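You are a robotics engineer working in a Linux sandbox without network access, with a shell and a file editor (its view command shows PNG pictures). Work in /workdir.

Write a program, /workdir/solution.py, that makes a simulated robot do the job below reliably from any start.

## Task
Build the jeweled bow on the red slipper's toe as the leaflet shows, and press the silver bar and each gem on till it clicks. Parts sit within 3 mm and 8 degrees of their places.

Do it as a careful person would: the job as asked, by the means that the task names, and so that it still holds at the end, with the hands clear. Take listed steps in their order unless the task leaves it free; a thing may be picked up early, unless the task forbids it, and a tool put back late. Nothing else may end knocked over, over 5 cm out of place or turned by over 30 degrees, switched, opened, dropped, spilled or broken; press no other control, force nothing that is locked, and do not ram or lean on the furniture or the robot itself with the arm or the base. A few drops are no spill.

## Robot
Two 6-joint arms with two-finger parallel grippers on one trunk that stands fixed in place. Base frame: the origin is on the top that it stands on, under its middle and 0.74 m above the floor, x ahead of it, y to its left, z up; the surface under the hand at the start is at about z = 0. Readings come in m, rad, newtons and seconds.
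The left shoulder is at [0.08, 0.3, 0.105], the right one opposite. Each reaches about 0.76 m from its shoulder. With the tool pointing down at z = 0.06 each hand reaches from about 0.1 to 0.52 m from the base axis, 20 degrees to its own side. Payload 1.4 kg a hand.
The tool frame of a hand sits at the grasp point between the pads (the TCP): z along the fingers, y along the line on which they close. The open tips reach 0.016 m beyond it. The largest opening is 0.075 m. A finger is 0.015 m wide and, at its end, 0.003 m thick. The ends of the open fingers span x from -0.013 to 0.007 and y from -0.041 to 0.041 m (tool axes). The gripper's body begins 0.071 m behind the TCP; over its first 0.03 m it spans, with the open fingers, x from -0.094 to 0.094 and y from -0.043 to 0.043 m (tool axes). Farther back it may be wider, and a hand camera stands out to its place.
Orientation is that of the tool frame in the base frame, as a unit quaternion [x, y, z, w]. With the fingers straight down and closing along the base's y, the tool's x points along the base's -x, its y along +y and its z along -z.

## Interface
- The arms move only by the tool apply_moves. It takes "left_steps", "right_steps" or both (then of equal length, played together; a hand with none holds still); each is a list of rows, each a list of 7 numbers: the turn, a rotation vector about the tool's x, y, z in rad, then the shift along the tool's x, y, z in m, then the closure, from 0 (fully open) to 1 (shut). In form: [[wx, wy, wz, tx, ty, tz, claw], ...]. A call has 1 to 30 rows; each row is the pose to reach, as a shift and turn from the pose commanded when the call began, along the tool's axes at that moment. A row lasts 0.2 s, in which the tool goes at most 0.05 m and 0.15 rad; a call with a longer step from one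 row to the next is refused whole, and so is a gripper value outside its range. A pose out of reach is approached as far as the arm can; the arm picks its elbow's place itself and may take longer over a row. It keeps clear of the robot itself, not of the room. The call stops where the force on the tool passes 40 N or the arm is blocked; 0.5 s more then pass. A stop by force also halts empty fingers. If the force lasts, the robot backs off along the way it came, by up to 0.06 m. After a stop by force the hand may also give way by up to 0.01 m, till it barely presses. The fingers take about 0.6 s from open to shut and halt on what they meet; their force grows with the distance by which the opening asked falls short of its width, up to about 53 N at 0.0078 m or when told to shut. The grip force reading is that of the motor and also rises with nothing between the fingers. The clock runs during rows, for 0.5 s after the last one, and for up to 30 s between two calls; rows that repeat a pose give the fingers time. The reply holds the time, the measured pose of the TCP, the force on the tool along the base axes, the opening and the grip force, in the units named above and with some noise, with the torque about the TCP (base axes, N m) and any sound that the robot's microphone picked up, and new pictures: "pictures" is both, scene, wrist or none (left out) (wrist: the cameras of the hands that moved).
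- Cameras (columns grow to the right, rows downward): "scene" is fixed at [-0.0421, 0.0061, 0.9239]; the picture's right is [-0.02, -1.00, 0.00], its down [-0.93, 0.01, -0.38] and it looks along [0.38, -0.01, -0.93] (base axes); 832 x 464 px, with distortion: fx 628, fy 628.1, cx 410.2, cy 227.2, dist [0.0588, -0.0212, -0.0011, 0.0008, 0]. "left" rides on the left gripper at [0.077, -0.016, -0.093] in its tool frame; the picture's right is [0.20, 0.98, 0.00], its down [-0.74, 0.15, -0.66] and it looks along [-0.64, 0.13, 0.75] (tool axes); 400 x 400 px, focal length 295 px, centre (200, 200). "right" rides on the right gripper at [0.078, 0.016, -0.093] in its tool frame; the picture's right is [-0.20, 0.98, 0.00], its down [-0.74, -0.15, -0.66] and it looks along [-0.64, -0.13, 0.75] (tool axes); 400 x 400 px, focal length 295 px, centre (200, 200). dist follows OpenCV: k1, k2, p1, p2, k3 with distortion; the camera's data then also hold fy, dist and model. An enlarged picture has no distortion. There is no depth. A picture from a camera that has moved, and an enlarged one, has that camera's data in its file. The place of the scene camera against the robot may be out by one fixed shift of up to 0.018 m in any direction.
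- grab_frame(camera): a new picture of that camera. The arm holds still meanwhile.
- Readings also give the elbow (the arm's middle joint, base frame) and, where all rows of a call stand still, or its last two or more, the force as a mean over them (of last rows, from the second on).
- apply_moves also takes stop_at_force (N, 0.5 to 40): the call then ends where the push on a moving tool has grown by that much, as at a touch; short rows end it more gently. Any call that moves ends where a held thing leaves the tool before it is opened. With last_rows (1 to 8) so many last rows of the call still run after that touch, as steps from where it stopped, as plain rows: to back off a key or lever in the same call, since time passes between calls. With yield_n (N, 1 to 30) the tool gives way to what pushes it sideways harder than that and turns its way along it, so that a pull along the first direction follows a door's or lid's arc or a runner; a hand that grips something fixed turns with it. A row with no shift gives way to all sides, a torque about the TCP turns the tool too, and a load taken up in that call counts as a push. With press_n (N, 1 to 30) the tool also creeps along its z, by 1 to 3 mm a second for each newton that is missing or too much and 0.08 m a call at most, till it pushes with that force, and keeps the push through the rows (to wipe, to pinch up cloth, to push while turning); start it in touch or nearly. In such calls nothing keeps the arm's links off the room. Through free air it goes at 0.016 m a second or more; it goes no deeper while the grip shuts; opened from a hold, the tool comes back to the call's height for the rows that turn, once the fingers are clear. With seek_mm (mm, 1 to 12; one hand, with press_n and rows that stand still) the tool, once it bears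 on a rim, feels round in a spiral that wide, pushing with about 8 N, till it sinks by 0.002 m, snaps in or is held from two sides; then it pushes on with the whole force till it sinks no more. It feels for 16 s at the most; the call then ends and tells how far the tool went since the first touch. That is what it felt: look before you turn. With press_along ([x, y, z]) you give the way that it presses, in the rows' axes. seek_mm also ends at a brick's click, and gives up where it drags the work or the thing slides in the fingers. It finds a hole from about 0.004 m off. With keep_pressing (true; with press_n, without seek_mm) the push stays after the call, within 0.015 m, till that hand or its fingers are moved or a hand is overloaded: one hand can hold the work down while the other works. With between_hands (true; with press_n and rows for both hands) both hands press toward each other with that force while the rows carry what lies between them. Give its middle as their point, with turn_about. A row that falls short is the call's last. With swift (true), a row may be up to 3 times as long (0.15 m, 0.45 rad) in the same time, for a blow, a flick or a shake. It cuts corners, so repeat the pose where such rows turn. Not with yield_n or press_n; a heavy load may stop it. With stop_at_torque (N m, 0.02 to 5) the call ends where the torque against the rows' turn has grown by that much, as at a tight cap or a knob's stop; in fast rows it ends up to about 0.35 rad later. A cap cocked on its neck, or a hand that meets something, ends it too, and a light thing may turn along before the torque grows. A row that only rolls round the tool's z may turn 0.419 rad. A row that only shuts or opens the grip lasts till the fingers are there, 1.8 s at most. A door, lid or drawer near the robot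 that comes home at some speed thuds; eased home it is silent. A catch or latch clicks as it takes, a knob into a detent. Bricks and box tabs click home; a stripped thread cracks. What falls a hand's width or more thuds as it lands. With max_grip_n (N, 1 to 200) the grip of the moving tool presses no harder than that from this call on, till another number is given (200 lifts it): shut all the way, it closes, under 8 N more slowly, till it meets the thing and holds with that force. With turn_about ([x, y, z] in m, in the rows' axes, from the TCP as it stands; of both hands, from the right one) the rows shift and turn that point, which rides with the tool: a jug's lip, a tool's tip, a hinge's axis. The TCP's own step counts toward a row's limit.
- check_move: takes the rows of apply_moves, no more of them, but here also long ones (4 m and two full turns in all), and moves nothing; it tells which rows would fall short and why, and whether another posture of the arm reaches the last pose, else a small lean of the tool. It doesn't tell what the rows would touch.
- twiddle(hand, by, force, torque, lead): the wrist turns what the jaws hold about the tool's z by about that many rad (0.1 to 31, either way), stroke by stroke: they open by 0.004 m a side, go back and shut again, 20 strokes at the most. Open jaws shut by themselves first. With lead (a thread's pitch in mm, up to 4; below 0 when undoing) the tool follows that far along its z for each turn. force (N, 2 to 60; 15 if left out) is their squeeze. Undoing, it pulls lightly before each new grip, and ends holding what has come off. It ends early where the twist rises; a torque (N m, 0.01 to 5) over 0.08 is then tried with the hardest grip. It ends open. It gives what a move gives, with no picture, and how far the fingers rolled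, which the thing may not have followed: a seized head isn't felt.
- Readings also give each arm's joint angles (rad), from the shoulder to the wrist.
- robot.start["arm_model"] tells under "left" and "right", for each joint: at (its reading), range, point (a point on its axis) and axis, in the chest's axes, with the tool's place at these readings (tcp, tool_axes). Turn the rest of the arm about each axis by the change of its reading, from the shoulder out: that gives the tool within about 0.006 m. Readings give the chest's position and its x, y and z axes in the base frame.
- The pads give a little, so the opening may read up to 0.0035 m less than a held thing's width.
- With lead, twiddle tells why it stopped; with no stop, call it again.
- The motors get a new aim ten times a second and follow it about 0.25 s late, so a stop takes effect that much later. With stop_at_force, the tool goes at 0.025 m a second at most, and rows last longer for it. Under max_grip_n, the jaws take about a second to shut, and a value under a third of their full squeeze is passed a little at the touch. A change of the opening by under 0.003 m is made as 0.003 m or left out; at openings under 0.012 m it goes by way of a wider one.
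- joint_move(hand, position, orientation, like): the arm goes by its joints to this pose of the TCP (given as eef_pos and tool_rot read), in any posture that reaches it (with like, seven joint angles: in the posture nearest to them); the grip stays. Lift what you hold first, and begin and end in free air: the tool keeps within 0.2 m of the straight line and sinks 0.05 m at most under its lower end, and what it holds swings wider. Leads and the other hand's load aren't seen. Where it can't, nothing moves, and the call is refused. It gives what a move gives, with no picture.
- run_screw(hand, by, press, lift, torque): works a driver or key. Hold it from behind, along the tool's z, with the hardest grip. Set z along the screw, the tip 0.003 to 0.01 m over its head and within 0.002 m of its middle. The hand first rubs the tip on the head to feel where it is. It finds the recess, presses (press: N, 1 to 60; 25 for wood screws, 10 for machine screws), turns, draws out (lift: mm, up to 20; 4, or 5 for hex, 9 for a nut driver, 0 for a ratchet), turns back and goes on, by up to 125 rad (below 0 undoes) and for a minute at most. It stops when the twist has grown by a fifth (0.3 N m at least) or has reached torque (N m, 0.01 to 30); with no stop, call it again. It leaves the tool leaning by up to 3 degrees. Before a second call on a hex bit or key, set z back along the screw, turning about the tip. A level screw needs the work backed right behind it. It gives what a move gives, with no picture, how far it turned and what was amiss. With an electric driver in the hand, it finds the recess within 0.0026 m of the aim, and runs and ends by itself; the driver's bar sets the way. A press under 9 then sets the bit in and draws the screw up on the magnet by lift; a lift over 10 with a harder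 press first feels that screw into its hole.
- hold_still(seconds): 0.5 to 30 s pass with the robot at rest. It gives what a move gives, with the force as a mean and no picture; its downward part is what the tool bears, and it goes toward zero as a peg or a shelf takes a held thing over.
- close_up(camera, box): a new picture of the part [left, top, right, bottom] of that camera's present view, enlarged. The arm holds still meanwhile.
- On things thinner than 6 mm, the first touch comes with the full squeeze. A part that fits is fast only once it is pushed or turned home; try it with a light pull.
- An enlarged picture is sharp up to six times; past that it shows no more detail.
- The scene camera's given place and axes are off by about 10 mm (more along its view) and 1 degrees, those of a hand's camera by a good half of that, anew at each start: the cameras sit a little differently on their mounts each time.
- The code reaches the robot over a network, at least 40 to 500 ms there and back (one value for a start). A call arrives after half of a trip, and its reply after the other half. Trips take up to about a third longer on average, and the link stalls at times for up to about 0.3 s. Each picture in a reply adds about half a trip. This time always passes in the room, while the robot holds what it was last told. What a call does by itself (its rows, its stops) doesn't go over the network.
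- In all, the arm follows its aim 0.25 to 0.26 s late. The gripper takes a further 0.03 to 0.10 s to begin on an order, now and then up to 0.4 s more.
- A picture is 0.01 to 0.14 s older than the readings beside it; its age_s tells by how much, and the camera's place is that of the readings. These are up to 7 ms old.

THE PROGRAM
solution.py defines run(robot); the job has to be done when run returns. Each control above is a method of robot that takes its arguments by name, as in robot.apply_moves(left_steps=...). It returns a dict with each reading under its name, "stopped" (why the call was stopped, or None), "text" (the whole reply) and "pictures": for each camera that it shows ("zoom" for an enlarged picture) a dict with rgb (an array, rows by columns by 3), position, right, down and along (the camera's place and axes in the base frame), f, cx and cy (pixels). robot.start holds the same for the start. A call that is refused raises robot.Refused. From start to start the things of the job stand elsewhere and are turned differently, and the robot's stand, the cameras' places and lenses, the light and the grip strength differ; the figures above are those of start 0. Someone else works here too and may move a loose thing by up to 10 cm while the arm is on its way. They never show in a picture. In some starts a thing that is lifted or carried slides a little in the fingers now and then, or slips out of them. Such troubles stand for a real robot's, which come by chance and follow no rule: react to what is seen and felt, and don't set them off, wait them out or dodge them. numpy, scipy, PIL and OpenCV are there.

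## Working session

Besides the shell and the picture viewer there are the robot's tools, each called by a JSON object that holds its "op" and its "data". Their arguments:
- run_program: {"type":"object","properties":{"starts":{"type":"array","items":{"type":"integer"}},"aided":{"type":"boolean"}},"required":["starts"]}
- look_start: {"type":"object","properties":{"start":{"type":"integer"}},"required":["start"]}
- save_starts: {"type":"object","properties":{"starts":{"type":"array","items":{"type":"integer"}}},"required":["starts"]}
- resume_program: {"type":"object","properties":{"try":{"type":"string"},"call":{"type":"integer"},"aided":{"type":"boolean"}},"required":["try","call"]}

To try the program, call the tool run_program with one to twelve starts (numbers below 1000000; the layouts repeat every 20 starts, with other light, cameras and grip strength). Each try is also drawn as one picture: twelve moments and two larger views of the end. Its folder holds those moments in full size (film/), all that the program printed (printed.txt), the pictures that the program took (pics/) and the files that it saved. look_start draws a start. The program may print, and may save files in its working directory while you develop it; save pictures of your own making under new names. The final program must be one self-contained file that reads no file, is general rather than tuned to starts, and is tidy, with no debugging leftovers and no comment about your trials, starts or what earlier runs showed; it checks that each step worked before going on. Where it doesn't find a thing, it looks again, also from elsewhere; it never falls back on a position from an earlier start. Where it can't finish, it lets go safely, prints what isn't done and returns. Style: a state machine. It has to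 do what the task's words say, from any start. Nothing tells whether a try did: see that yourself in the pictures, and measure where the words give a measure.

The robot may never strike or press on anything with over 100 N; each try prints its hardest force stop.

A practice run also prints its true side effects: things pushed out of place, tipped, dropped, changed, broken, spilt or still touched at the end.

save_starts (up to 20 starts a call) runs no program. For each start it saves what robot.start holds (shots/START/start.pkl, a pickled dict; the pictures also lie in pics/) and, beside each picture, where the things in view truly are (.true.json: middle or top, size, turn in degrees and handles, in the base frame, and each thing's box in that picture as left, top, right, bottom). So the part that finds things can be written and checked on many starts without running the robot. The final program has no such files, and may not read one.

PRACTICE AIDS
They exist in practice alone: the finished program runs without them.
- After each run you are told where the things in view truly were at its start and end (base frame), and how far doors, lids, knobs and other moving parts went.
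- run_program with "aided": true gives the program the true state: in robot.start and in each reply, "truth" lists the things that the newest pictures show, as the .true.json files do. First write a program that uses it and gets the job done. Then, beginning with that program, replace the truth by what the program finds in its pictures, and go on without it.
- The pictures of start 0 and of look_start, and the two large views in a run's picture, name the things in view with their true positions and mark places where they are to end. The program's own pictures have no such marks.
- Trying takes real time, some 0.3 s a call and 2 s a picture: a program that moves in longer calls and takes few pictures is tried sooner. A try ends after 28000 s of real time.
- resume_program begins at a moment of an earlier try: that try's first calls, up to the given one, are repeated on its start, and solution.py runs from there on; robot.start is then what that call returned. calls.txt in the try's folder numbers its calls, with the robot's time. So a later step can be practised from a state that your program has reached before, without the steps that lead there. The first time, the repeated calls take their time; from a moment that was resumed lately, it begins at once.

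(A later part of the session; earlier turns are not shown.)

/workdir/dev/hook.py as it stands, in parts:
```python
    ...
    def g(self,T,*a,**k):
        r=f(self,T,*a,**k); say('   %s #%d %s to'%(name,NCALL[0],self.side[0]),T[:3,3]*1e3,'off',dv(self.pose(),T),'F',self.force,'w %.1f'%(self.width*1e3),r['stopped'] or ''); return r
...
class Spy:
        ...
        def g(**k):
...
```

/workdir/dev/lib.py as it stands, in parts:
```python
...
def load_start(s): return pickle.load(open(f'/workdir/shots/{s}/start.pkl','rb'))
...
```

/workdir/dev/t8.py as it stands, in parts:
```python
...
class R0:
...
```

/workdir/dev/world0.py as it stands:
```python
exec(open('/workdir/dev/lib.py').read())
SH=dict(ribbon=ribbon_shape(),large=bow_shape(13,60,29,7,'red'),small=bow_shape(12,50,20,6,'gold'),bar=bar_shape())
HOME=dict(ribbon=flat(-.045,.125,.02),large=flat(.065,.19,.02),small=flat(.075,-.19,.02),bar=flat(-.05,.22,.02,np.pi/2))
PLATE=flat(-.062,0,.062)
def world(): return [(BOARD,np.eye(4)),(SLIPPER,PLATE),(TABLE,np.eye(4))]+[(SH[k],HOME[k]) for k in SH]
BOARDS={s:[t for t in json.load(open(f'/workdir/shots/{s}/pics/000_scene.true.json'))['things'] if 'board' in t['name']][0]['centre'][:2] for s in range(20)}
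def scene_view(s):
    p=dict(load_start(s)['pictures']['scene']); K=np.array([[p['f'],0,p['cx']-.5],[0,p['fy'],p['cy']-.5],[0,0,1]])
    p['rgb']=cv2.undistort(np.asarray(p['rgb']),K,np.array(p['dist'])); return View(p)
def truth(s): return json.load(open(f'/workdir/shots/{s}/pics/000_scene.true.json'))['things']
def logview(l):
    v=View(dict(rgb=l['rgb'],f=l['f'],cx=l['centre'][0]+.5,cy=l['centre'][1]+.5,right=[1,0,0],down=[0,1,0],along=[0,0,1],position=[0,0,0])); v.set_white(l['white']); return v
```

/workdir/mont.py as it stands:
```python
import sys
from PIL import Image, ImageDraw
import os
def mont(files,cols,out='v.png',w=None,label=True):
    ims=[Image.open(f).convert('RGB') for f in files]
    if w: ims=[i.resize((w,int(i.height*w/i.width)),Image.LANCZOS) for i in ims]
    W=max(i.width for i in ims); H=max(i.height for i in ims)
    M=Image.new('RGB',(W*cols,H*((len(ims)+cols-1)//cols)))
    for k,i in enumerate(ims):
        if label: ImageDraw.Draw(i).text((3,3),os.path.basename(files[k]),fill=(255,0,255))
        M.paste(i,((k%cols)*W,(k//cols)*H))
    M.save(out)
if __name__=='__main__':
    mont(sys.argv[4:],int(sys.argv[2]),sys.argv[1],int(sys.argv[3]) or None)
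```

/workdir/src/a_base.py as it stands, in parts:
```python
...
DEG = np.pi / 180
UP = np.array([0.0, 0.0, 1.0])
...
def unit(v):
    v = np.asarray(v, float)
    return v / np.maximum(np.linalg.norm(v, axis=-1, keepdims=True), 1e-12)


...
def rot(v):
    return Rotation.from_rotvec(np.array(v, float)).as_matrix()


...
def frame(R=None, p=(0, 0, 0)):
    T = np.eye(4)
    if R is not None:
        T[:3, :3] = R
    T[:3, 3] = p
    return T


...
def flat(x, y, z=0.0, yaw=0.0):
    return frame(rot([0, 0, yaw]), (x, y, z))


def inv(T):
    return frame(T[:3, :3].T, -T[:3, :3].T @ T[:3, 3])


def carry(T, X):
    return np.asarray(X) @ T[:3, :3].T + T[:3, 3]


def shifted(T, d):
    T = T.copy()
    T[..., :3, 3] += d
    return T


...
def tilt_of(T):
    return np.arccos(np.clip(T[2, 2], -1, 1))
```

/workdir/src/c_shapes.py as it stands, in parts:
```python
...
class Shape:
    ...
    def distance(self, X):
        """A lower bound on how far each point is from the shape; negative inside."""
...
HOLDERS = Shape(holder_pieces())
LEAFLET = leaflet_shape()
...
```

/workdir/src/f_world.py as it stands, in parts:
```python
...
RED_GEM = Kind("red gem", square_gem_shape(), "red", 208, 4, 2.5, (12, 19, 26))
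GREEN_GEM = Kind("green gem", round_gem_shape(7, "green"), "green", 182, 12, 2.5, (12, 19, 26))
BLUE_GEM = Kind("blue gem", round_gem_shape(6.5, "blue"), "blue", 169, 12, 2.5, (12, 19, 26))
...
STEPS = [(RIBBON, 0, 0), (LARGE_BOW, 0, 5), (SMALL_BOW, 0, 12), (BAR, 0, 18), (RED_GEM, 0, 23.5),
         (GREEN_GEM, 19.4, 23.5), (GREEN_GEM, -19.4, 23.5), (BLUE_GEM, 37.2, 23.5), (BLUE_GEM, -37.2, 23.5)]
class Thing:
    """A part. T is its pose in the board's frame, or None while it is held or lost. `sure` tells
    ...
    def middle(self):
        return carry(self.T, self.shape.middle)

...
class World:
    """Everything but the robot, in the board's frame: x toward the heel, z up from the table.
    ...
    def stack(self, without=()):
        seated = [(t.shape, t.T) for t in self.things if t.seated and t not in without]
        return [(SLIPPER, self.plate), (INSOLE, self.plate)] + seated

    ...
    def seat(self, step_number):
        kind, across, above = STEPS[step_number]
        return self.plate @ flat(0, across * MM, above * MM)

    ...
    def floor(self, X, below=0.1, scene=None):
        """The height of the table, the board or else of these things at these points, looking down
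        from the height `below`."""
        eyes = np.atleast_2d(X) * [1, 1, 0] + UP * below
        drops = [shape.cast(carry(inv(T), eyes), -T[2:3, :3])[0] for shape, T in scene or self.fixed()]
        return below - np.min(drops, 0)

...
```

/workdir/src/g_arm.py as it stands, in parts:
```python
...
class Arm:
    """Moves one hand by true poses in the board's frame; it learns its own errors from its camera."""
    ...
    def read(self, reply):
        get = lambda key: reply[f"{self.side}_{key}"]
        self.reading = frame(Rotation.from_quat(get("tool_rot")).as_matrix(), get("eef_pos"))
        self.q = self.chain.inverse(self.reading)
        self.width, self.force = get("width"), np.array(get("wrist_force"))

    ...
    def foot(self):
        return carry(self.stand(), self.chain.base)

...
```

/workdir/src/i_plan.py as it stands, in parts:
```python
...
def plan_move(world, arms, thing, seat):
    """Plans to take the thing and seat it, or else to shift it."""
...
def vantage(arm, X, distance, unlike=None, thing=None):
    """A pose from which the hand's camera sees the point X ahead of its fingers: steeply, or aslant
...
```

```bash
cd /workdir && cat src/i_plan.py; cat dev/hook.py | head -80
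```

```text
# ---------------------------------------------------------------- choosing grasps and places

DOWN = np.diag([-1.0, 1.0, -1.0])


def pointing(yaw, lean=0.0, swing=0.0):
    """The tool turned from straight down; a lean above 0 lowers the side without the camera."""
    return rot(UP * yaw) @ DOWN @ rot([0, lean, 0]) @ rot([swing, 0, 0])


class Grasp:
    """The tool's pose in a thing's frame, the thing's width there, the gap to each open finger,
    how much is against this grasp, and whether the thing can be seated with it."""

    def __init__(self, R, tip, width, gap, cost, seats):
        self.T = frame(R, np.array(tip) * MM - R[:, 2] * TIP)
        self.width, self.opening, self.cost, self.seats = width * MM, (width + 2 * gap) * MM, cost, seats


def from_above(x, yaws, width, low, leans, cost=0.0, y=0.0, seats=True):
    """Grasps by two opposite sides, with the fingertips `low` above the underside."""
    return [Grasp(pointing(yaw * DEG, lean * DEG), (x, y, low + 4.5 * np.sin(abs(lean) * DEG)), width, gap,
                  cost + min((lean / 12) ** 2, 20 if seats else 3) + (gap < 5), seats)
            for yaw, lean, gap in grid(yaws, leans, [5, 3])]


def gem_grasps(kind):
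    yaws = np.arange(0, 360, 90) if kind is RED_GEM else np.arange(15, 360, 30)
    width = 2 * kind.shape.high[0] / MM * (1 if kind is RED_GEM else 0.966)
    found = from_above(0, yaws, width, 4.8, [0, -10, 10, -20, 20, -30, 30])
    for yaw, lean, aside in grid(yaws, [0, -15, 15], [-2.5, 2.5]):
        x, y, _ = rot(UP * yaw * DEG) @ [aside, 0, 0]
        found += from_above(x, [yaw], width, 4.8, [lean], 1.5, y)[:1]
    for yaw, lean, deep, height in grid(yaws, np.arange(40, 321, 10), [3.5, 2.2], [5, 7.5]):
        R = pointing(yaw * DEG, lean * DEG)
        found.append(Grasp(R, UP * height + R[:, 2] * deep, width, 4, 0.5 * (deep < 3) + (height > 5), False))
    for yaw, turn in grid(np.arange(0, 360, 15), [90, -90]):
        R = rot(UP * yaw * DEG) @ rot([turn * DEG, 0, 0])
        found.append(Grasp(R, UP * 6.25 + R[:, 2] * 3.5, 12.5, 3, 2, False))
    return found


def rescue_grasps(kind, width):
    """Grasps for a flat part that lies awkwardly: aslant by its edges, or by its two faces."""
    shape, leans, thickness = kind.shape, [0, -15, 15, -30, 30, -45, 45, -60], kind.shape.high[2] / MM
    places = {RIBBON: [(4, 0, 0, width), (-28, 19.3, -28, 20), (-28, -19.3, 28, 20)],
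              BAR: [(0, y, 90, width) for y in (0, -28, 28)]}.get(kind, [(0, 0, 90, width)])
    found = [grasp for x, y, yaw, across in places
             for grasp in from_above(x, [yaw, yaw + 180], across, 0, leans, 5 + abs(y) / 15, y, False)]
    for yaw in np.arange(0, 360, 20) * DEG:
        way, tips = rot(UP * yaw)[:, 0], grid(np.arange(-48, 49, 8), np.arange(-56, 57, 8), [4.8])
        inside = lambda back, aside: shape.distance((tips - back * way + aside * np.cross(UP, way)) * MM) < MM / 100
        for x, y, _ in tips[inside(0, 0) & inside(6, 3) & inside(6, -3) & ~inside(13, 0)]:
            found += [Grasp(np.c_[np.cross(side, way), side, way], (x, y, thickness / 2), thickness, 6,
                            6 + np.hypot(x, y) / 15, False) for side in (UP, -UP)]
    X = edge_points(shape, 0.004)
    return [grasp for grasp in found if all(part.distance(carry(inv(grasp.T @ P), X)).min() > 0
                                            for part, P in hand_parts(grasp.width + 0.002))]


@lru_cache(None)
def grasps(kind):
    if kind.gem:
        return gem_grasps(kind)
    if kind is RIBBON:
        return from_above(5, [0], 34, 0.8, [0, -10, 10, -20]) + rescue_grasps(kind, 34)
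    width, low = {LARGE_BOW: (26, 0.8), SMALL_BOW: (24, 0.8), BAR: (20, 1.7)}[kind]
    return (from_above(0, [90, -90], width, low, [0, -10, 10, -20, 20])
            + from_above(0, [90, -90], width, 2.3, [0, -10, 10, -30, 30], cost=4) + rescue_grasps(kind, width))


def hand_gaps(arm, poses, openings, without):
    """How near the hand alone comes to anything at each pose."""
    finger = np.broadcast_to(FINGER_POINTS, (len(poses),) + FINGER_POINTS.shape).copy()
    finger[..., 1] += np.reshape(openings, (-1, 1)) / 2
    body = np.vstack([PALM_POINTS, carry(arm.mount, [0, 0, -0.012])])
    X = np.concatenate([finger, finger * [1, -1, 1], np.broadcast_to(body, (len(poses),) + body.shape)], 1)
    radius = np.r_[FINGER_MARGIN, FINGER_MARGIN, [0.008] * len(PALM_POINTS), 0.025]
    return arm.world.clearance(X @ poses[:, :3, :3].transpose(0, 2, 1) + poses[:, None, :3, 3], radius, without)


def backed(poses, distance):
    """Poses drawn back by the steepest way that runs along the fingers' pads."""
    across = poses[..., :3, 1]
    return shifted(poses, distance * unit(UP - across[..., 2:] * across))


def strain(arm, poses, rise):
    """What it costs the arm to be at these poses and above them; inf if it cannot. A stretched arm is unsteady."""
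    q = arm.joints(poses)
    room = np.minimum(arm.room(q), arm.room(arm.joints(backed(poses, rise))))
    return np.where(room > 0.035, 12 * np.maximum(0.16 - room, 0) + (np.maximum(0.8 - q[:, 2], 0) / 0.1) ** 2, np.inf)


def reachable(arm, T, opening, rise, without):
    """Whether the whole arm is free, or at most grazes something, at T and on the way up from there."""
    path = [arm.joints(backed(T, h)) for h in (0, rise / 2, rise)]
    return min(arm.room(q) for q in path) > 0.02 and arm.clearance(path, opening, without).min() > -0.002


def picks(arm, thing):
    """The grasps by which the arm can take the thing where it lies, with their costs."""
    options = [g for g in grasps(thing.kind) if (thing.T @ g.T)[2, 2] < -np.cos(47 * DEG)]
    if not options:
        return []
    poses = thing.T @ np.array([g.T for g in options])
    cost = strain(arm, poses, HOVER) + [g.cost for g in options] + 4 * poses[:, 2, 1] ** 2
    for side, T in thing.tried:
        alike = (np.linalg.norm(poses[:, :3, 3] - T[:3, 3], axis=1) < 0.01) & (side == arm.side)
        cost += 3 * alike * (np.sum(poses[:, :3, :3] * T[:3, :3], (1, 2)) > 2.9)
    keep = np.flatnonzero(np.isfinite(cost))
    if not len(keep):
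        return []
    poses, openings = poses[keep], [options[k].opening for k in keep]
    low, high = (hand_gaps(arm, backed(poses, h), openings, [thing]) for h in (0, 0.004))
    cost = cost[keep] + np.maximum(0.004 - high, 0) / 0.001 + (low < 0.0004) * (12 - low / 0.0001)
    return [(c, options[k]) for c, k, gap in zip(cost, keep, np.minimum(low, high)) if gap > -0.002]


def seatings(arm, kind, grasp, seat, thing):
    """The cost of seating a thing so grasped, and the turn in which it is best seated."""
    turns = kind.symmetries
    if turns.shape[0] > 4:
        turns = np.concatenate([turns, turns @ flat(0, 0, 0, np.pi / len(turns))])
    poses = seat @ turns @ grasp.T
    cost = strain(arm, poses, kind.depth + 0.015) + (6 if kind.turns > 4 else 2) * kind.gem * poses[:, 1, 1] ** 2
    for k in np.flatnonzero(np.isfinite(cost)):
        q = arm.bearing(arm.joints(poses[k]), inv(grasp.T)[:3, 3], -max(kind.pushes, default=0) * UP)
        gaps = hand_gaps(arm, lifted(poses[[k, k]], [0, 0.002]), [grasp.width, grasp.width + 0.006], [thing])
        cost[k] += 20 * max(-arm.room(q), 0) + (np.inf if gaps.min() < 0 else max(0.0038 - gaps[1], 0) / 0.0005)
    for k in np.argsort(cost)[:6]:
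        if np.isfinite(cost[k]) and reachable(arm, poses[k], grasp.width + 0.008, kind.depth + 0.015, [thing]):
            return cost[k], turns[k]
    return np.inf, None


class Plan:
    """Which arm takes a thing how, and the turn in which it is seated or else the pose in which it
    is set down for another grasp."""

    def __init__(self, cost, arm, grasp, turn=None, rest=None):
        self.cost, self.arm, self.grasp, self.turn, self.rest = cost, arm, grasp, turn, rest


def free_spots(world, arm, thing):
    """Level places on the pad, board or table with room around them, away from the robot's body."""
    size = 0.017 if thing.kind.gem else np.abs(thing.shape.points[:, :2]).max() * 0.8
    spots = grid(np.arange(-0.17, 0.11, 0.02), np.arange(-0.375, 0.3, 0.02), [0])
    spots[:, 2] = world.floor(spots)
    rim = spots[:, None] + np.c_[COMPASS[::3], np.zeros(12)] * size
    level = np.ptp(np.c_[world.floor(rim.reshape(-1, 3)).reshape(rim.shape[:2]), spots[:, 2]], axis=1) < 0.001
    others = world.stack() + world.loose([thing]) + [(HOLDERS, np.eye(4))]
    room = np.min([shape.distance(carry(inv(T), spots + UP * 0.008)) for shape, T in others]
                  + [np.hypot(*(spots - X).T[:2]) - 0.085 for X in (world.base[:3, 3], arm.foot(), arm.other.foot())], 0)
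    good = level & (room > min(size + 0.025, 0.064))
    return spots[good], room[good]


def work_left(kind, tilt):
    """What it is likely to cost to go on with a thing that is let go at this tilt."""
    if not kind.gem:
        return np.where(tilt < 55 * DEG, 3 * (tilt > 3 * DEG) + tilt / (8 * DEG), np.inf)
    return np.interp(tilt / DEG, [0, 5, 20, 32, 40, 68, 80, 95, 115, 150, 180],
                     [0, 0, 2, 8, 40, 40, 21, 20, 26, 38, 40])


def set_downs(arm, thing, options, spot, inward):
    """Plans to set the thing down on this spot, the more upright the better. A gem that stays on its
    side is to turn its face `inward`."""
    swings = [0] if thing.kind.gem else [0, -45, 45]
    turns = np.array([frame(pointing(*a)) for a in grid(np.arange(0, 360, 15), np.arange(-40, 36, 5), swings) * DEG])
    for price, grasp in options[:None if thing.kind.gem else 40]:
        poses = turns @ inv(grasp.T)
        total = price + work_left(thing.kind, np.arccos(np.clip(poses[:, 2, 2], -1, 1)))
        total += 1.5 * (np.hypot(*poses[:, :2, 2].T) - poses[:, :3, 2] @ inward) * (poses[:, 2, 2] < 0.55)
        lowest = (poses[:, 2, :3] @ (thing.shape.points - thing.shape.middle).T).min(1)
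        poses[:, :3, 3] = spot + np.outer(0.001 - lowest, UP) - poses[:, :3, :3] @ thing.shape.middle
        total += strain(arm, poses @ grasp.T, HOVER) + 3 * (1 + turns[:, 2, 2]) - 100 * lowest
        yield from (Plan(total[i], arm, grasp, rest=poses[i]) for i in np.argsort(total)[:24] if np.isfinite(total[i]))


def first_free(plans, thing):
    """The cheapest of these plans to set a thing down in which the arm meets nothing, or None."""
    plans = sorted(plans, key=lambda plan: plan.cost)
    for first in range(0, len(plans), 200):
        some = plans[first:first + 200]
        poses = np.array([plan.rest @ plan.grasp.T for plan in some])
        for plan, T, gap in zip(some, poses, hand_gaps(some[0].arm, poses, [p.grasp.opening for p in some], [thing])):
            arm, grasp = plan.arm, plan.grasp
            if (gap > 0.0005 and reachable(arm, T, grasp.opening, HOVER, [thing])
                    and (arm.held or reachable(arm, thing.T @ grasp.T, grasp.opening, HOVER, [thing]))):
                return plan


def plan_shift(world, thing, options, finishers):
    """A plan to set the thing down where, and as upright as, it is easier to take for seating, or None."""
    spots, room = free_spots(world, finishers[0], thing)
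    reach = {arm: np.linalg.norm((spots - arm.foot())[:, :2], axis=1) for arm in [*options, *finishers]}
    unhandy = np.min([((reach[arm] - 0.29) / 0.07) ** 2 for arm in finishers], 0)
    unhandy += 2 * (spots[:, 2] < 0.014) + 40 * np.maximum(0.09 - room, 0)
    for ranks in (slice(0, 7, 3), slice(10, 130, 20)):
        plans = []
        for arm in options:
            far = reach[arm]
            cost = unhandy + (np.maximum(far - 0.38, 0) / 0.03) ** 2 + (np.maximum(0.22 - far, 0) / 0.02) ** 2
            for k in np.argsort(cost)[ranks]:
                inward = unit((min(finishers, key=lambda a: reach[a][k]).foot() - spots[k]) * [1, 1, 0])
                plans += set_downs(arm, thing, [(price + cost[k], g) for price, g in options[arm]], spots[k], inward)
        plan = first_free(plans, thing)
        if plan:
            return plan


def plan_move(world, arms, thing, seat):
    """Plans to take the thing and seat it, or else to shift it."""
    kind, best = thing.kind, None
    options = {arm: sorted(((cost + (not arm.ready), grasp) for cost, grasp in picks(arm, thing)),
                           key=lambda item: item[0]) for arm in arms}
    for arm in arms:
        for cost, grasp in options[arm]:
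            if grasp.seats and thing.level and cost < (best.cost if best else 9):
                more, turn = seatings(arm, kind, grasp, seat, thing)
                if (cost + more < (best.cost if best else 9)
                        and reachable(arm, thing.T @ grasp.T, grasp.opening, HOVER, [thing])):
                    best = Plan(cost + more, arm, grasp, turn)
    if best:
        return best
    plain = [g for g in grasps(kind) if g.seats and g.cost < 5][::2][:14]
    finishers = [arm for arm in arms if any(np.isfinite(seatings(arm, kind, g, seat, thing)[0]) for g in plain)]
    if not finishers:
        raise Trouble(f"no hand reaches the seat of the {kind.name}")
    best = plan_shift(world, thing, options, finishers)
    if not best:
        raise Trouble(f"no hand can take the {kind.name} where it lies")
    return best


def vantage(arm, X, distance, unlike=None, thing=None):
    """A pose from which the hand's camera sees the point X ahead of its fingers: steeply, or aslant
    if a thing lies there in the open; from another side than the direction `unlike`. Returns it with its
    cost, or None."""
    angles = grid(np.arange(0, 360, 20), np.arange(-50, 31, 10), [-20, 0, 20]) * DEG
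    R = np.array([pointing(*a) for a in angles])
    ray = arm.mount[:3, :3] @ unit([0, -0.33, 1])
    poses = np.array([frame(r, X - r @ (arm.mount[:3, 3] + ray * distance)) for r in R])
    sight, q = R @ ray, arm.joints(poses)
    slant = np.arccos(np.clip(-sight[:, 2], -1, 1))
    best_slant, leeway = (0, 0.5) if not thing else (0, 0.1) if arm.world.in_slipper(thing) else (0.62, 0.15)
    cost = (strain(arm, poses, 0) + ((slant - best_slant) / leeway) ** 2 + (angles[:, 2] != 0)
            + 0.5 * np.nan_to_num(np.abs(q - arm.q).sum(1)))
    if thing and not thing.kind.gem:
        cost += 25 * np.maximum(0.55 - np.abs(sight @ thing.T[:3, 2]), 0)
    if unlike is not None:
        cost += 25 * np.maximum(0.85 - np.arccos(np.clip(sight @ unlike, -1, 1)), 0)
    halo, best = X + np.c_[COMPASS[::4] * 0.008, np.full(9, -0.003)], (np.inf, None)
    for k in np.argsort(cost)[:150]:
        if cost[k] >= best[0]:
            break
        if thing:
            T = inv(poses[k] @ arm.mount)
            C = np.vstack([carry(T, halo), carry(T, X) + np.c_[COMPASS[::4], np.zeros(9)] * 0.013])
            depth, paint = cast([(shape, T @ P) for shape, P in arm.world.scene([thing])], unit(C))
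            cost[k] += 1.5 * np.sum(depth[:9] < np.linalg.norm(C[:9], axis=1))
            cost[k] += 2 * np.isin(paint[9:], [PAINT[thing.kind.paint], PAINT["other"]]).sum()
        if cost[k] < best[0] and arm.clearance([q[k]], max(arm.width, 0.05))[0] > 0.014:
            best = cost[k], poses[k]
    return best if np.isfinite(best[0]) else None


def tamping(arm, thing, seat):
    """A pose in which the shut fingertips rest on the middle of a thing in its seat, and the point of
    the tool that touches it."""
    top = carry(seat, [0, 0, thing.shape.high[2] if thing.kind.gem else 0.0055])
    angles = grid(np.arange(0, 360, 15), [0, -8, 8, -16, 16]) * DEG
    tips = np.c_[-np.sign(angles[:, 1]) * 0.0045, 0 * angles[:, 1], 0 * angles[:, 1] + TIP]
    poses = np.array([frame(pointing(*a), top - pointing(*a) @ tip) for a, tip in zip(angles, tips)])
    cost = strain(arm, poses, 0.02) + 30 * np.abs(angles[:, 1]) + np.nan_to_num(np.abs(arm.joints(poses) - arm.q).sum(1))
    cost += np.maximum(0.004 - hand_gaps(arm, lifted(poses, 0.002), np.zeros(len(poses)), [thing]), 0) / 0.0005
    for k in np.argsort(cost)[:12]:
        if np.isfinite(cost[k]) and reachable(arm, lifted(poses[k], 0.002), 0, 0.02, [thing]):
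            return poses[k], tips[k]
    raise Trouble(f"the fingertips do not reach the {thing.kind.name}")

# ---- dev hooks
import pickle, time, sys, traceback
from PIL import Image
np.set_printoptions(precision=2,suppress=True,linewidth=200)
LOG=[]; COUNT=[0]; OUT=open('trace.txt','w'); JOB=[None]; TRUTH={}; NCALL=[0]; NOW=[0]; NPIC=[0]
def say(*a):
    print(*a,file=OUT,flush=True)
def pose(x,y,z,yaw=0,lean=0,roll=0):
    return flat(x,y,z,yaw*DEG)@frame(DOWN)@step([roll*DEG,lean*DEG,0,0,0,0])
def vec(T):
    x=unstep(T); return np.r_[x[3:]*1e3,x[:3]/DEG]
def dv(A,B):
    return np.r_[(A[:3,3]-B[:3,3])*1e3,rotvec(A[:3,:3]@B[:3,:3].T)/DEG]
def save():
    pickle.dump(LOG,open('log.pkl','wb')); pickle.dump(MEAS,open('meas.pkl','wb')); pickle.dump(SIGHTS,open('sights.pkl','wb'))
def overlay(fit,tag):
    ims=[]
    for l in fit.outlines:
        im=cv2.resize(np.clip(l.view.rgb,0,255).astype(np.uint8),None,fx=1.5,fy=1.5,interpolation=cv2.INTER_CUBIC)
        for p,g in zip(l.edge-l.n*l.miss[:,None],l.good): cv2.circle(im,tuple(np.round((p+.5)*1.5-.5).astype(int)),1,(0,255,0) if g else (255,0,255),-1)
        ims.append(im)
    COUNT[0]+=1; keep_measure(tag)
    if not ims: ims=[np.clip(LAST[1][0][0].rgb,0,255).astype(np.uint8)]
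    Image.fromarray(np.hstack(ims)).save('o%03d_%s.jpg'%(COUNT[0],tag),quality=85)
    return COUNT[0]
_measure=measure
LAST=[None]
def measure(*a,**k):
    f=_measure(*a,**k); LAST[0]=f; LAST[1:]=[a,k,f.T.copy()]; return f
NAMES={id(v):k for k,v in dict(INSOLE=INSOLE,BOARD=BOARD,TABLE=TABLE,SLIPPER=SLIPPER,LEAFLET=LEAFLET,PALM=PALM,F0=FINGERS[0],F1=FINGERS[1],RIBBON=RIBBON.shape,LARGE_BOW=LARGE_BOW.shape,SMALL_BOW=SMALL_BOW.shape,BAR=BAR.shape,RED_GEM=RED_GEM.shape,GREEN_GEM=GREEN_GEM.shape,BLUE_GEM=BLUE_GEM.shape).items()}
MEAS={}; SIGHTS=[]
def keep_measure(tag):
    a,k,out=LAST[1:]; nm=lambda L:[(NAMES[id(s)],T) for s,T in L]
    MEAS[COUNT[0]]=dict(tag=tag,views=[dict(rgb=v.rgb.astype(np.uint8),f=v.f,centre=v.centre,white=v.white) for v in a[0]],T=a[1],prior=a[2],parts=nm(a[3]),others=nm(a[4]) if len(a)>4 else [],k=k,out=out,
        cams={x.side:x.camera() for x in JOB[0].arms},things=[(t.T,t.sure,t.seated) for t in JOB[0].world.things],plate=JOB[0].world.plate,leaflet=JOB[0].world.leaflet)
_look=Arm.look
def look(self,*a,**k):
    before=self.pose(); v=_look(self,*a,**k); f=LAST[0]; after=self.pose()
    say('   look o%03d %s %.2f %d'%(overlay(f,'look'),self.side,f.share,f.points),'moved',dv(after,before),'' if v.located else 'NOT LOCATED')
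    return v
Arm.look=look
_see_thing=see_thing
_hunt_part=hunt_part; HUNT=[0]
def hunt_part(*a):
    t=time.process_time(); T=_hunt_part(*a); th=a[2]; say('   hunt',len(th.sights),'%.2f'%match(th.sights,T[None])[0],carry(T,th.shape.middle)*1e3,'z',T[:3,2],'%.1fs'%(time.process_time()-t)); return T
_hunt_bar=hunt_bar
def hunt_bar(*a):
    HUNT[0]=1; t=time.process_time(); T=_hunt_bar(*a); HUNT[0]=0; say('   hunt bar',vec(T),'%.1fs'%(time.process_time()-t)); return T
def see_thing(arm,view,thing,*a,**k):
    f=_see_thing(arm,view,thing,*a,**k)
    if HUNT[0]: return f
    say('   thing o%03d %s %.2f %d'%(overlay(f,'thing'),thing.kind.name,f.share,f.points),'moved',dv(f.T,thing.T),'at',carry(f.T,thing.shape.middle)*1e3,'tilt %.0f yaw %.0f'%(tilt_of(f.T)/DEG,yaw_of(f.T)/DEG)); return f
_see_held=see_held
def see_held(arm,*a,**k):
    f=_see_held(arm,*a,**k); say('   held o%03d %.2f %d'%(overlay(f,'held'),f.share,f.points),'moved',dv(f.T,arm.grip),'at',f.T[:3,3]*1e3); return f
_see_stack=see_stack
def see_stack(arm,*a,**k):
    f=_see_stack(arm,*a,**k); say('   stack o%03d %.2f %d'%(overlay(f,'stack'),f.share,f.points),'plate',vec(f.T)[[0,1,5]]); return f
_gem_pose=gem_pose
def gem_pose(world,gem,sights):
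    SIGHTS.append(dict(n=NCALL[0],kind=gem.kind.name,T=gem.T,sights=[(dict(f=s.view.f,centre=s.view.centre,rgb=s.view.rgb.astype(np.uint8),white=s.view.white),s.T,s.reach) for s in sights[-1:]]))
    T,miss,lead=_gem_pose(world,gem,sights); say('   gem_pose',gem.kind.name,len(sights),'mid',carry(T,gem.shape.middle)*1e3,'tilt %.0f'%(tilt_of(T)/DEG),'az %.0f'%(np.arctan2(T[1,2],T[0,2])/DEG),'miss %.2f lead %.2f'%(miss,lead)); return T,miss,lead
_plan_move=plan_move
def plan_move(world,arms,thing,seat):
    t=time.process_time(); p=_plan_move(world,arms,thing,seat); T=thing.T@p.grasp.T
    say('   plan %s cost %.1f'%(p.arm.side,p.cost),'tool x',T[:3,0],'z',T[:3,2],'open %.0f'%(p.grasp.opening*1e3),'seat x %s'%(seat@p.turn@p.grasp.T)[:3,0] if p.rest is None else 'rest %s tilt %.0f'%(p.rest[:3,3]*1e3,tilt_of(p.rest)/DEG),'%.1fs'%(time.process_time()-t)); return p
def _wrap_move(name):
    f=getattr(Arm,name)
    def g(self,T,*a,**k):
        r=f(self,T,*a,**k); say('   %s #%d %s to'%(name,NCALL[0],self.side[0]),T[:3,3]*1e3,'off',dv(self.pose(),T),'F',self.force,'w %.1f'%(self.width*1e3),r['stopped'] or ''); return r
    setattr(Arm,name,g)
for _n in ('travel','line','settle'): _wrap_move(_n)
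_play=Arm.play; PRESSING=[None]
def play(self,*a,**k):
    r=_play(self,*a,**k)
    if PRESSING[0] is not None: say('     push #%d'%NCALL[0],dv(self.pose(),PRESSING[0]),'F',self.force,'w %.1f'%(self.width*1e3),r['stopped'] or '',r.get('heard') or '')
    elif r.get('heard') or r['stopped']: say('   #%d HEARD'%NCALL[0],r.get('heard'),'STOPPED',r['stopped'],'w %.1f'%(self.width*1e3))
    return r
Arm.play=play
```

```bash
cd /workdir && ls runs/038_start503/ | tail -12; ls runs/038_start503/film; cat dev/t8.py; python3 mont.py /tmp/m.png 3 420 runs/038_start503/pics/230_left.png runs/038_start503/pics/231_zoom.png runs/038_start503/pics/232_zoom.png
```

```text
o059_thing.jpg
o060_look.jpg
o061_thing.jpg
o062_look.jpg
o063_held.jpg
o064_stack.jpg
pics
printed.txt
sights.pkl
solution.py
start.pkl
trace.txt
00_0s.png
01_29s.png
02_50s.png
03_75s.png
04_100s.png
05_138s.png
06_168s.png
07_217s.png
08_271s.png
09_338s.png
10_396s.png
11_480s.png
# offline planner test
exec(open('/workdir/dev/world0.py').read())
import time
class R0:
    def __init__(s,st): s.start=st
def make(s):
    st=load_start(s); w=World(); b=BOARDS[s]; w.base=inv(flat(b[0],b[1]))
    tr=truth(s); lf=[t for t in tr if 'leaflet' in t['name']]
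    if lf: lf=lf[0]; w.leaflet=flat(lf['centre'][0]-b[0],lf['centre'][1]-b[1],0,(lf['yaw']+90)*DEG)@flat(-.0965,0)
    L,R=Arm(R0(st),'left',w),Arm(R0(st),'right',w); L.other,R.other=R,L
    w.things=w.things[:4]
    for a in (L,R):
        a.q=a.rest; a.ready=True
    for t in tr:
        if 'gem' in t['name']:
            kind=RED_GEM if 'square' in t['name'] else GREEN_GEM if max(t['size'])>.0135 else BLUE_GEM
            p=np.array(t['centre'])-[b[0],b[1],0]
            g=Thing(kind,frame(rot(UP*t['yaw']*DEG)@rot([t['tilt']*DEG,0,0]))); g.T=shifted(g.T,p-g.middle()); rest_on_floor(w,g); w.things.append(g)
    return w,L,R
if __name__=='__main__':
  np.set_printoptions(precision=2)
  for s in map(int,sys.argv[1:]):
    w,L,R=make(s); print('layout',s,BOARDS[s])
    for k,(kind,_,_) in enumerate(STEPS):
        left=[t for t in w.things if t.kind is kind and not t.seated]
        if not left: print('  missing',kind.name); continue
        th=left[0]; out='  %-10s (%4.0f %4.0f t%3.0f)'%(kind.name,*th.middle()[:2]*1e3,tilt_of(th.T)/DEG)
        v=[vantage(a,th.middle(),.17,None,th) for a in (L,R)]; out+=' v'+''.join('-' if x is None else 'LR'[i] for i,x in enumerate(v))
        for n in range(5):
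            t=time.time()
            try: p=plan_move(w,[L,R],th,w.seat(k))
            except Trouble as e: out+=' !! %s'%e; break
            T=th.T@p.grasp.T
            out+=' | %s c%.1f lean%.0f %.1fs'%(p.arm.side[0],p.cost,np.arccos(-T[2,2])/DEG,time.time()-t)
            if p.rest is None: break
            th.T=p.rest; tl=tilt_of(th.T)/DEG; out+=' ->(%.0f %.0f t%.0f)'%(*th.middle()[:2]*1e3,tl)
            new=0 if tl<36 else 90 if tl<140 else 180
            if kind.gem and tl>.1:
                ax=unit(np.cross(UP,th.T[:3,2])); m=th.middle(); th.T=frame(rot(ax*(new-tl)*DEG)@th.T[:3,:3]); th.T=shifted(th.T,m-th.middle()); th.T=shifted(th.T,UP*(w.floor(m)[0]-carry(th.T,th.shape.points)[:,2].min()))
        print(out); th.T=w.seat(k)@(p.turn if p.turn is not None else np.eye(4)); th.seated=True
```

View /tmp/m.png

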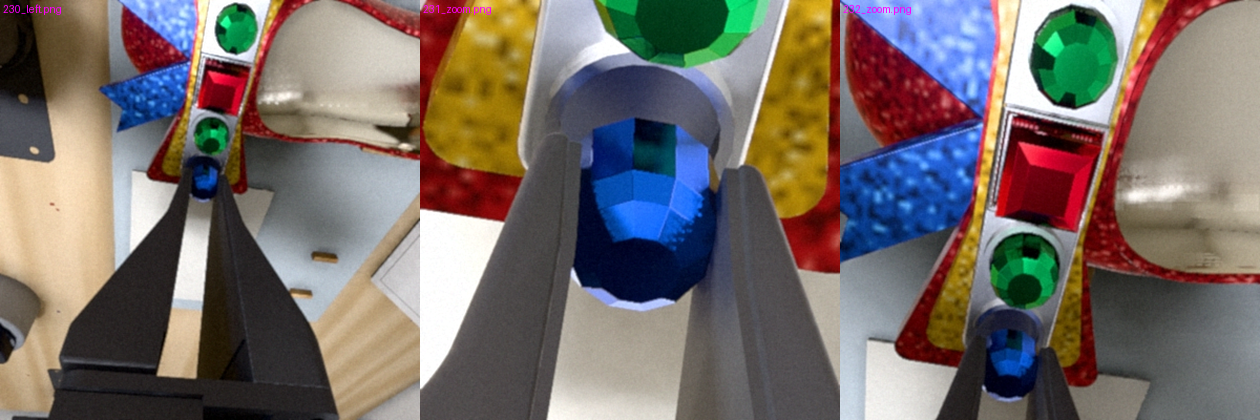

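```bash
cd /workdir && grep -n -A4 'PRESS step 7' runs/038_start503/trace.txt; cat dev/world0.py; cat > dev/t40.py <<'E'
exec(open('/workdir/dev/world0.py').read())
import matplotlib
E
python3 - <<'E'
exec(open('/workdir/dev/world0.py').read())
im=np.full((700,1000,3),255,np.uint8)
P=lambda x,y:(int(450-y*1000),int(350-x*1000))
def rect(x0,x1,y0,y1,c): cv2.rectangle(im,P(x0,y0),P(x1,y1),c,1)
rect(-.12,.12,-.28,.28,(0,0,0)); rect(-.105,.005,-.255,-.095,(150,150,150)); rect(-.113,.114,-.04,.04,(0,0,255))
for x0,x1,y in ((-85, -33, 103), (-85, -33, 147), (53, 77, 160), (53, 77, 220), (63, 87, -160), (63, 87, -220)): rect(x0/1e3,x1/1e3,y/1e3-.003,y/1e3+.003,(0,100,200))
n=0
for s in range(20):
    b=BOARDS[s]
    for t in truth(s):
        if 'gem' in t['name']:
            p=np.array(t['centre'])-[b[0],b[1],0]; n+=1
            c=(0,0,255) if 'square' in t['name'] else (0,160,0) if max(t['size'])>.0135 else (255,0,0)
            cv2.circle(im,P(p[0],p[1]),6,c,-1 if t['tilt']<5 else 1); cv2.putText(im,str(s),P(p[0],p[1]-.008),0,.35,(0,0,0))
print(n)
cv2.imwrite('/tmp/g.png',im)
E
```

```text
263:PRESS step 7 #174 t 416
264-     push #175 [-0.23  0.59 -0.74  0.11  0.45  0.24] F [1.2 0.2 9.6] w 11.3  
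265-     push #176 [ 0.12  0.42 -2.17  0.12  0.61  0.07] F [-0.7  1.7 15.8] w 11.3  snap
266-     push #177 [ 0.29  0.34 -1.21  0.11  0.29  0.23] F [-1.1 -0.7  1. ] w 11.3  
267-RELEASE step 7 #177 t 422
exec(open('/workdir/dev/lib.py').read())
SH=dict(ribbon=ribbon_shape(),large=bow_shape(13,60,29,7,'red'),small=bow_shape(12,50,20,6,'gold'),bar=bar_shape())
HOME=dict(ribbon=flat(-.045,.125,.02),large=flat(.065,.19,.02),small=flat(.075,-.19,.02),bar=flat(-.05,.22,.02,np.pi/2))
PLATE=flat(-.062,0,.062)
def world(): return [(BOARD,np.eye(4)),(SLIPPER,PLATE),(TABLE,np.eye(4))]+[(SH[k],HOME[k]) for k in SH]
BOARDS={s:[t for t in json.load(open(f'/workdir/shots/{s}/pics/000_scene.true.json'))['things'] if 'board' in t['name']][0]['centre'][:2] for s in range(20)}
def scene_view(s):
    p=dict(load_start(s)['pictures']['scene']); K=np.array([[p['f'],0,p['cx']-.5],[0,p['fy'],p['cy']-.5],[0,0,1]])
    p['rgb']=cv2.undistort(np.asarray(p['rgb']),K,np.array(p['dist'])); return View(p)
def truth(s): return json.load(open(f'/workdir/shots/{s}/pics/000_scene.true.json'))['things']
def logview(l):
    v=View(dict(rgb=l['rgb'],f=l['f'],cx=l['centre'][0]+.5,cy=l['centre'][1]+.5,right=[1,0,0],down=[0,1,0],along=[0,0,1],position=[0,0,0])); v.set_white(l['white']); return v
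96
```

View /tmp/g.png

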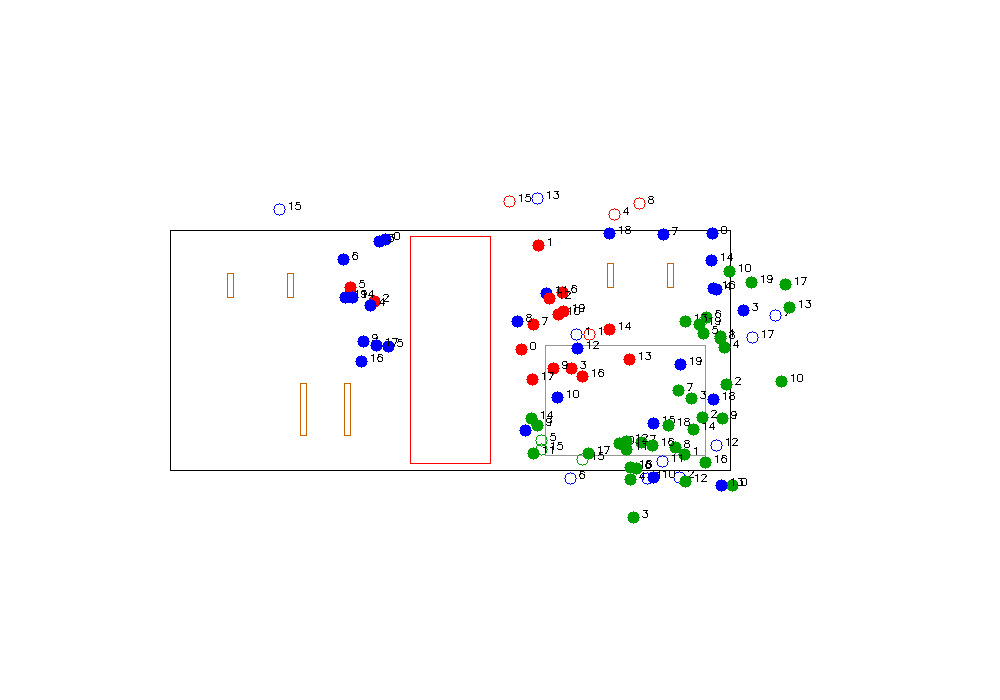

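```bash
cd /workdir && cat > dev/t40.py <<'E'
# random gem placements through the planner
__name__='x'
exec(open('/workdir/dev/t8.py').read())
seed=int(sys.argv[1]); N=int(sys.argv[2]); rng=np.random.default_rng(seed)
pool=[]
for s in range(20):
    for t in truth(s):
        if 'gem' in t['name']:
            pool.append((np.array(t['centre'])[:2]-BOARDS[s], RED_GEM if 'square' in t['name'] else GREEN_GEM if max(t['size'])>.0135 else BLUE_GEM))
np.set_printoptions(precision=2)
st=load_start(0)
for n in range(N):
    b=(rng.choice([.26,.31,.36]),rng.choice([.01,.06,.11,.16,.21,.26,.31]))
    w=World(); w.base=inv(flat(*b)); w.leaflet=flat(rng.uniform(.241,.261),rng.uniform(-.09,.09),0,rng.uniform(-4,4)*DEG)@flat(-.0965,0)
    L,R=Arm(R0(st),'left',w),Arm(R0(st),'right',w); L.other,R.other=R,L
    for a in (L,R): a.q=a.rest; a.ready=True
    w.things=w.things[:4]
    p,kind=pool[rng.integers(len(pool))]
    k={RED_GEM:4,GREEN_GEM:5,BLUE_GEM:7}[kind]+(rng.integers(2) if kind is not RED_GEM else 0)
    for j in range(k):
        if j>=4: w.things.append(Thing(STEPS[j][0]))
        w.things[j].T=w.seat(j); w.things[j].seated=True
    while True:
        X=np.r_[p+rng.normal(0,.025,2),0]; tilt=rng.choice([0,90,180],p=[.6,.25,.15])
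        g=Thing(kind,frame(rot(UP*rng.uniform(0,7))@rot([0,tilt*DEG,0])@rot(UP*(0 if kind is RED_GEM else 15*DEG))))
        g.T=shifted(g.T,X-g.middle()); P=carry(g.T,g.shape.points); f=w.floor(P)
        g.T=shifted(g.T,UP*(f.max()-P[:,2].min()))
        P=carry(g.T,g.shape.points)
        d=min(sh.distance(carry(inv(T),P)).min() for sh,T in w.stack()+[(HOLDERS,np.eye(4)),(LEAFLET,w.leaflet)])
        lf=carry(inv(w.leaflet),g.middle())
        feet=min(np.linalg.norm((g.middle()-F)[:2]) for F in (L.foot(),R.foot(),w.base[:3,3]))
        if np.ptp(f)<.001 and d>.004 and not(lf[0]>0 and abs(lf[1])<.22) and feet>.09: break
    g.level=True; w.things.append(g); th=g
    out='%d b(%.2f %.2f) %-9s (%4.0f %4.0f t%3.0f) gap %.0f'%(n,*b,kind.name,*th.middle()[:2]*1e3,tilt,d*1e3)
    v=[vantage(a,th.middle(),.17,None,th) for a in (L,R)]; out+=' v'+''.join('-' if x is None else 'LR'[i] for i,x in enumerate(v))
    if v==[None,None]: out+=' !! novantage'
    for m in range(7):
        t=time.time()
        try: p=plan_move(w,[L,R],th,w.seat(k))
        except Trouble as e: out+=' !! %s'%e; break
        T=th.T@p.grasp.T
        out+=' | %s c%.0f l%.0f %.0fs'%(p.arm.side[0],p.cost,np.arccos(-T[2,2])/DEG,time.time()-t)
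        if p.rest is None: break
        th.T=p.rest; tl=tilt_of(th.T)/DEG; out+=' ->(%.0f %.0f t%.0f)'%(*th.middle()[:2]*1e3,tl)
        new=0 if tl<36 else 90 if tl<140 else 180
        if tl>.1:
            ax=unit(np.cross(UP,th.T[:3,2])); mm=th.middle(); th.T=frame(rot(ax*(new-tl)*DEG)@th.T[:3,:3]); th.T=shifted(th.T,mm-th.middle())
        th.T=shifted(th.T,UP*(w.floor(th.middle())[0]-carry(th.T,th.shape.points)[:,2].min()))
    else: out+=' !! loop'
    print(out,flush=True)
E
cat dev/lib.py | head -20
(OMP_NUM_THREADS=1 timeout 560 python3 dev/t40.py 1 200 > /tmp/t40_1.txt 2>&1 &) ; OMP_NUM_THREADS=1 timeout 560 python3 dev/t40.py 2 200 > /tmp/t40_2.txt 2>&1; sleep 5; wc -l /tmp/t40_*.txt; grep -h '!!' /tmp/t40_*.txt | cut -c1-230
```

```text
import glob,sys,json,pickle,os
for _f in sorted(glob.glob('/workdir/src/*.py')): exec(compile(open(_f).read(),_f,'exec'))
np.set_printoptions(precision=4,suppress=True,linewidth=200)
def load_start(s): return pickle.load(open(f'/workdir/shots/{s}/start.pkl','rb'))
from PIL import Image
def load_view(path):
    j=json.load(open(path.replace('.png','.json'))); j['rgb']=np.array(Image.open(path).convert('RGB')); return View(j)
def draw(view,lines=(),scale=2,extra=()):
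    im=cv2.resize(np.clip(view.rgb,0,255).astype(np.uint8),None,fx=scale,fy=scale,interpolation=cv2.INTER_CUBIC)
    for l in lines:
        if l.view is not view: continue
        good=getattr(l,'good',np.ones(len(l.u),bool))
        u=l.u if not hasattr(l,'miss') else l.edge-l.n*l.miss[:,None]
        for p,g in zip(u,good): cv2.circle(im,tuple(np.round((p+.5)*scale-.5).astype(int)),1,(0,255,0) if g else (255,0,255),-1)
    for p in extra: cv2.circle(im,tuple(np.round((np.array(p)+.5)*scale-.5).astype(int)),2,(0,255,255),-1)
    return im
def sheet(ims,cols,out='v.png',labels=None):
    H=max(i.shape[0] for i in ims); W=max(i.shape[1] for i in ims)
    M=np.zeros((H*((len(ims)+cols-1)//cols),W*cols,3),np.uint8)
    for k,i in enumerate(ims):
  202 /tmp/t40_1.txt
  202 /tmp/t40_2.txt
  404 total
68 b(0.36 0.21) blue gem  (  96   44 t 90) gap 5 vL- !! no hand can take the blue gem where it lies
```

```bash
cd /workdir && head -30 /tmp/t40_1.txt | cut -c1-200; cat /tmp/t40_*.txt | grep -E '\| [lr] c(1[5-9]|[2-9][0-9])' | grep 't  0' | cut -c1-200 | head -20; cat /tmp/t40_*.txt | awk -F'|' '{print NF-1}' | sort | uniq -c
```

```text
0 b(0.31 0.16) blue gem  (  55   67 t  0) gap 17 vL- | l c0 l0 1s
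/workdir/dev/t40.py:42: RuntimeWarning: invalid value encountered in arccos
  out+=' | %s c%.0f l%.0f %.0fs'%(p.arm.side[0],p.cost,np.arccos(-T[2,2])/DEG,time.time()-t)
1 b(0.26 0.01) red gem   ( -39 -109 t 90) gap 42 vLR | r c22 l10 1s ->(-30 -155 t95) | r c7 l30 1s ->(-30 -155 t25) | r c0 lnan 1s
2 b(0.36 0.16) blue gem  (  -2   92 t180) gap 25 vL- | l c27 l40 2s ->(-70 -155 t105) | l c8 l30 1s ->(-70 -155 t20) | l c0 lnan 1s
3 b(0.31 0.11) green gem ( -50 -265 t  0) gap 107 vLR | r c1 l10 3s
4 b(0.36 0.16) blue gem  (  17 -105 t 90) gap 45 vLR | l c23 lnan 1s ->(-70 -155 t95) | l c5 l40 1s ->(-70 -155 t15) | l c0 lnan 1s
5 b(0.36 0.16) red gem   ( -25 -125 t 90) gap 57 vLR | r c22 l10 1s ->(-70 -155 t95) | l c4 l40 1s ->(-70 -155 t15) | l c0 lnan 0s
6 b(0.36 0.06) green gem (  32 -218 t180) gap 24 vLR | r c25 l40 2s ->(-30 -235 t100) | r c2 l40 1s ->(-50 -215 t10) | r c1 l10 1s
7 b(0.31 0.21) red gem   (  35 -124 t  0) gap 28 vLR | l c0 l0 0s
8 b(0.36 0.31) green gem (-129 -169 t 90) gap 102 vLR | r c42 l0 1s ->(-150 -255 t90) | l c3 l40 1s ->(-50 -155 t15) | l c0 lnan 0s
9 b(0.26 0.16) red gem   (  91 -192 t  0) gap 14 vLR | l c0 l0 0s
10 b(0.31 0.21) blue gem  ( -98 -187 t  0) gap 121 vLR | l c0 l0 1s
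11 b(0.26 0.06) green gem ( -54 -217 t  0) gap 110 vLR | r c1 l10 3s
12 b(0.31 0.21) red gem   ( -41 -144 t  0) gap 72 vLR | l c0 l0 0s
13 b(0.36 0.01) red gem   ( 132 -185 t180) gap 6 vLR | r c28 l40 0s ->(-50 -175 t105) | r c4 l30 1s ->(-30 -195 t20) | r c1 l10 0s
14 b(0.31 0.16) green gem (  16 -240 t  0) gap 40 vLR | l c1 l10 1s
15 b(0.36 0.16) blue gem  (  61 -257 t180) gap 28 vLR | r c24 l40 2s ->(-70 -155 t100) | l c5 l40 1s ->(-70 -155 t15) | l c0 lnan 1s
16 b(0.36 0.21) blue gem  ( 112  -83 t  0) gap 33 vLR | l c0 l0 1s
17 b(0.31 0.11) blue gem  (-128 -261 t180) gap 184 vLR | r c29 l40 1s ->(-50 -195 t105) | r c3 l40 1s ->(-50 -195 t15) | l c0 lnan 1s
18 b(0.31 0.26) green gem ( -78 -247 t  0) gap 134 vLR | l c0 l0 1s
19 b(0.36 0.06) blue gem  (  50   88 t  0) gap 38 vL- | l c0 l0 1s
20 b(0.31 0.16) green gem (-139 -230 t180) gap 164 vLR | r c25 l40 3s ->(-70 -155 t105) | l c3 l40 1s ->(-70 -155 t15) | l c0 lnan 1s
21 b(0.26 0.01) blue gem  ( 113 -257 t  0) gap 28 v-R | r c1 l10 1s
22 b(0.31 0.21) green gem ( -88 -244 t  0) gap 145 vLR | l c0 l0 1s
23 b(0.26 0.06) blue gem  (-133 -251 t  0) gap 184 vLR | r c1 l10 1s
24 b(0.31 0.31) blue gem  (-188 -151 t  0) gap 93 vLR | l c0 l0 1s
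25 b(0.36 0.01) green gem (-142 -242 t 90) gap 175 vLR | r c3 l40 1s ->(-30 -195 t15) | r c1 l10 1s
26 b(0.36 0.06) green gem ( -10 -245 t 90) gap 66 vLR | r c21 l0 1s ->(-50 -215 t95) | r c3 l40 1s ->(-50 -215 t15) | r c1 l10 1s
27 b(0.31 0.06) red gem   ( -34 -147 t180) gap 78 vLR | r c26 l40 1s ->(-30 -215 t105) | r c2 l40 1s ->(-30 -175 t10) | r c1 l10 1s
114 b(0.36 0.16) red gem   ( 131  -56 t  0) gap 10 vLR | l c34 l15 0s ->(-70 -155 t5) | l c0 lnan 0s
133 b(0.31 0.11) red gem   ( 140 -222 t  0) gap 42 vLR | r c36 l40 1s ->(-50 -195 t5) | l c0 lnan 0s
45 b(0.31 0.01) red gem   ( 163 -177 t  0) gap 24 vLR | r c37 l40 0s ->(-30 -155 t5) | r c1 l10 0s
116 b(0.26 0.31) blue gem  ( 145 -249 t  0) gap 52 vLR | l c28 l30 1s ->(-30 -235 t5) | l c0 lnan 1s
      3 0
    217 1
     72 2
    102 3
     10 4
```

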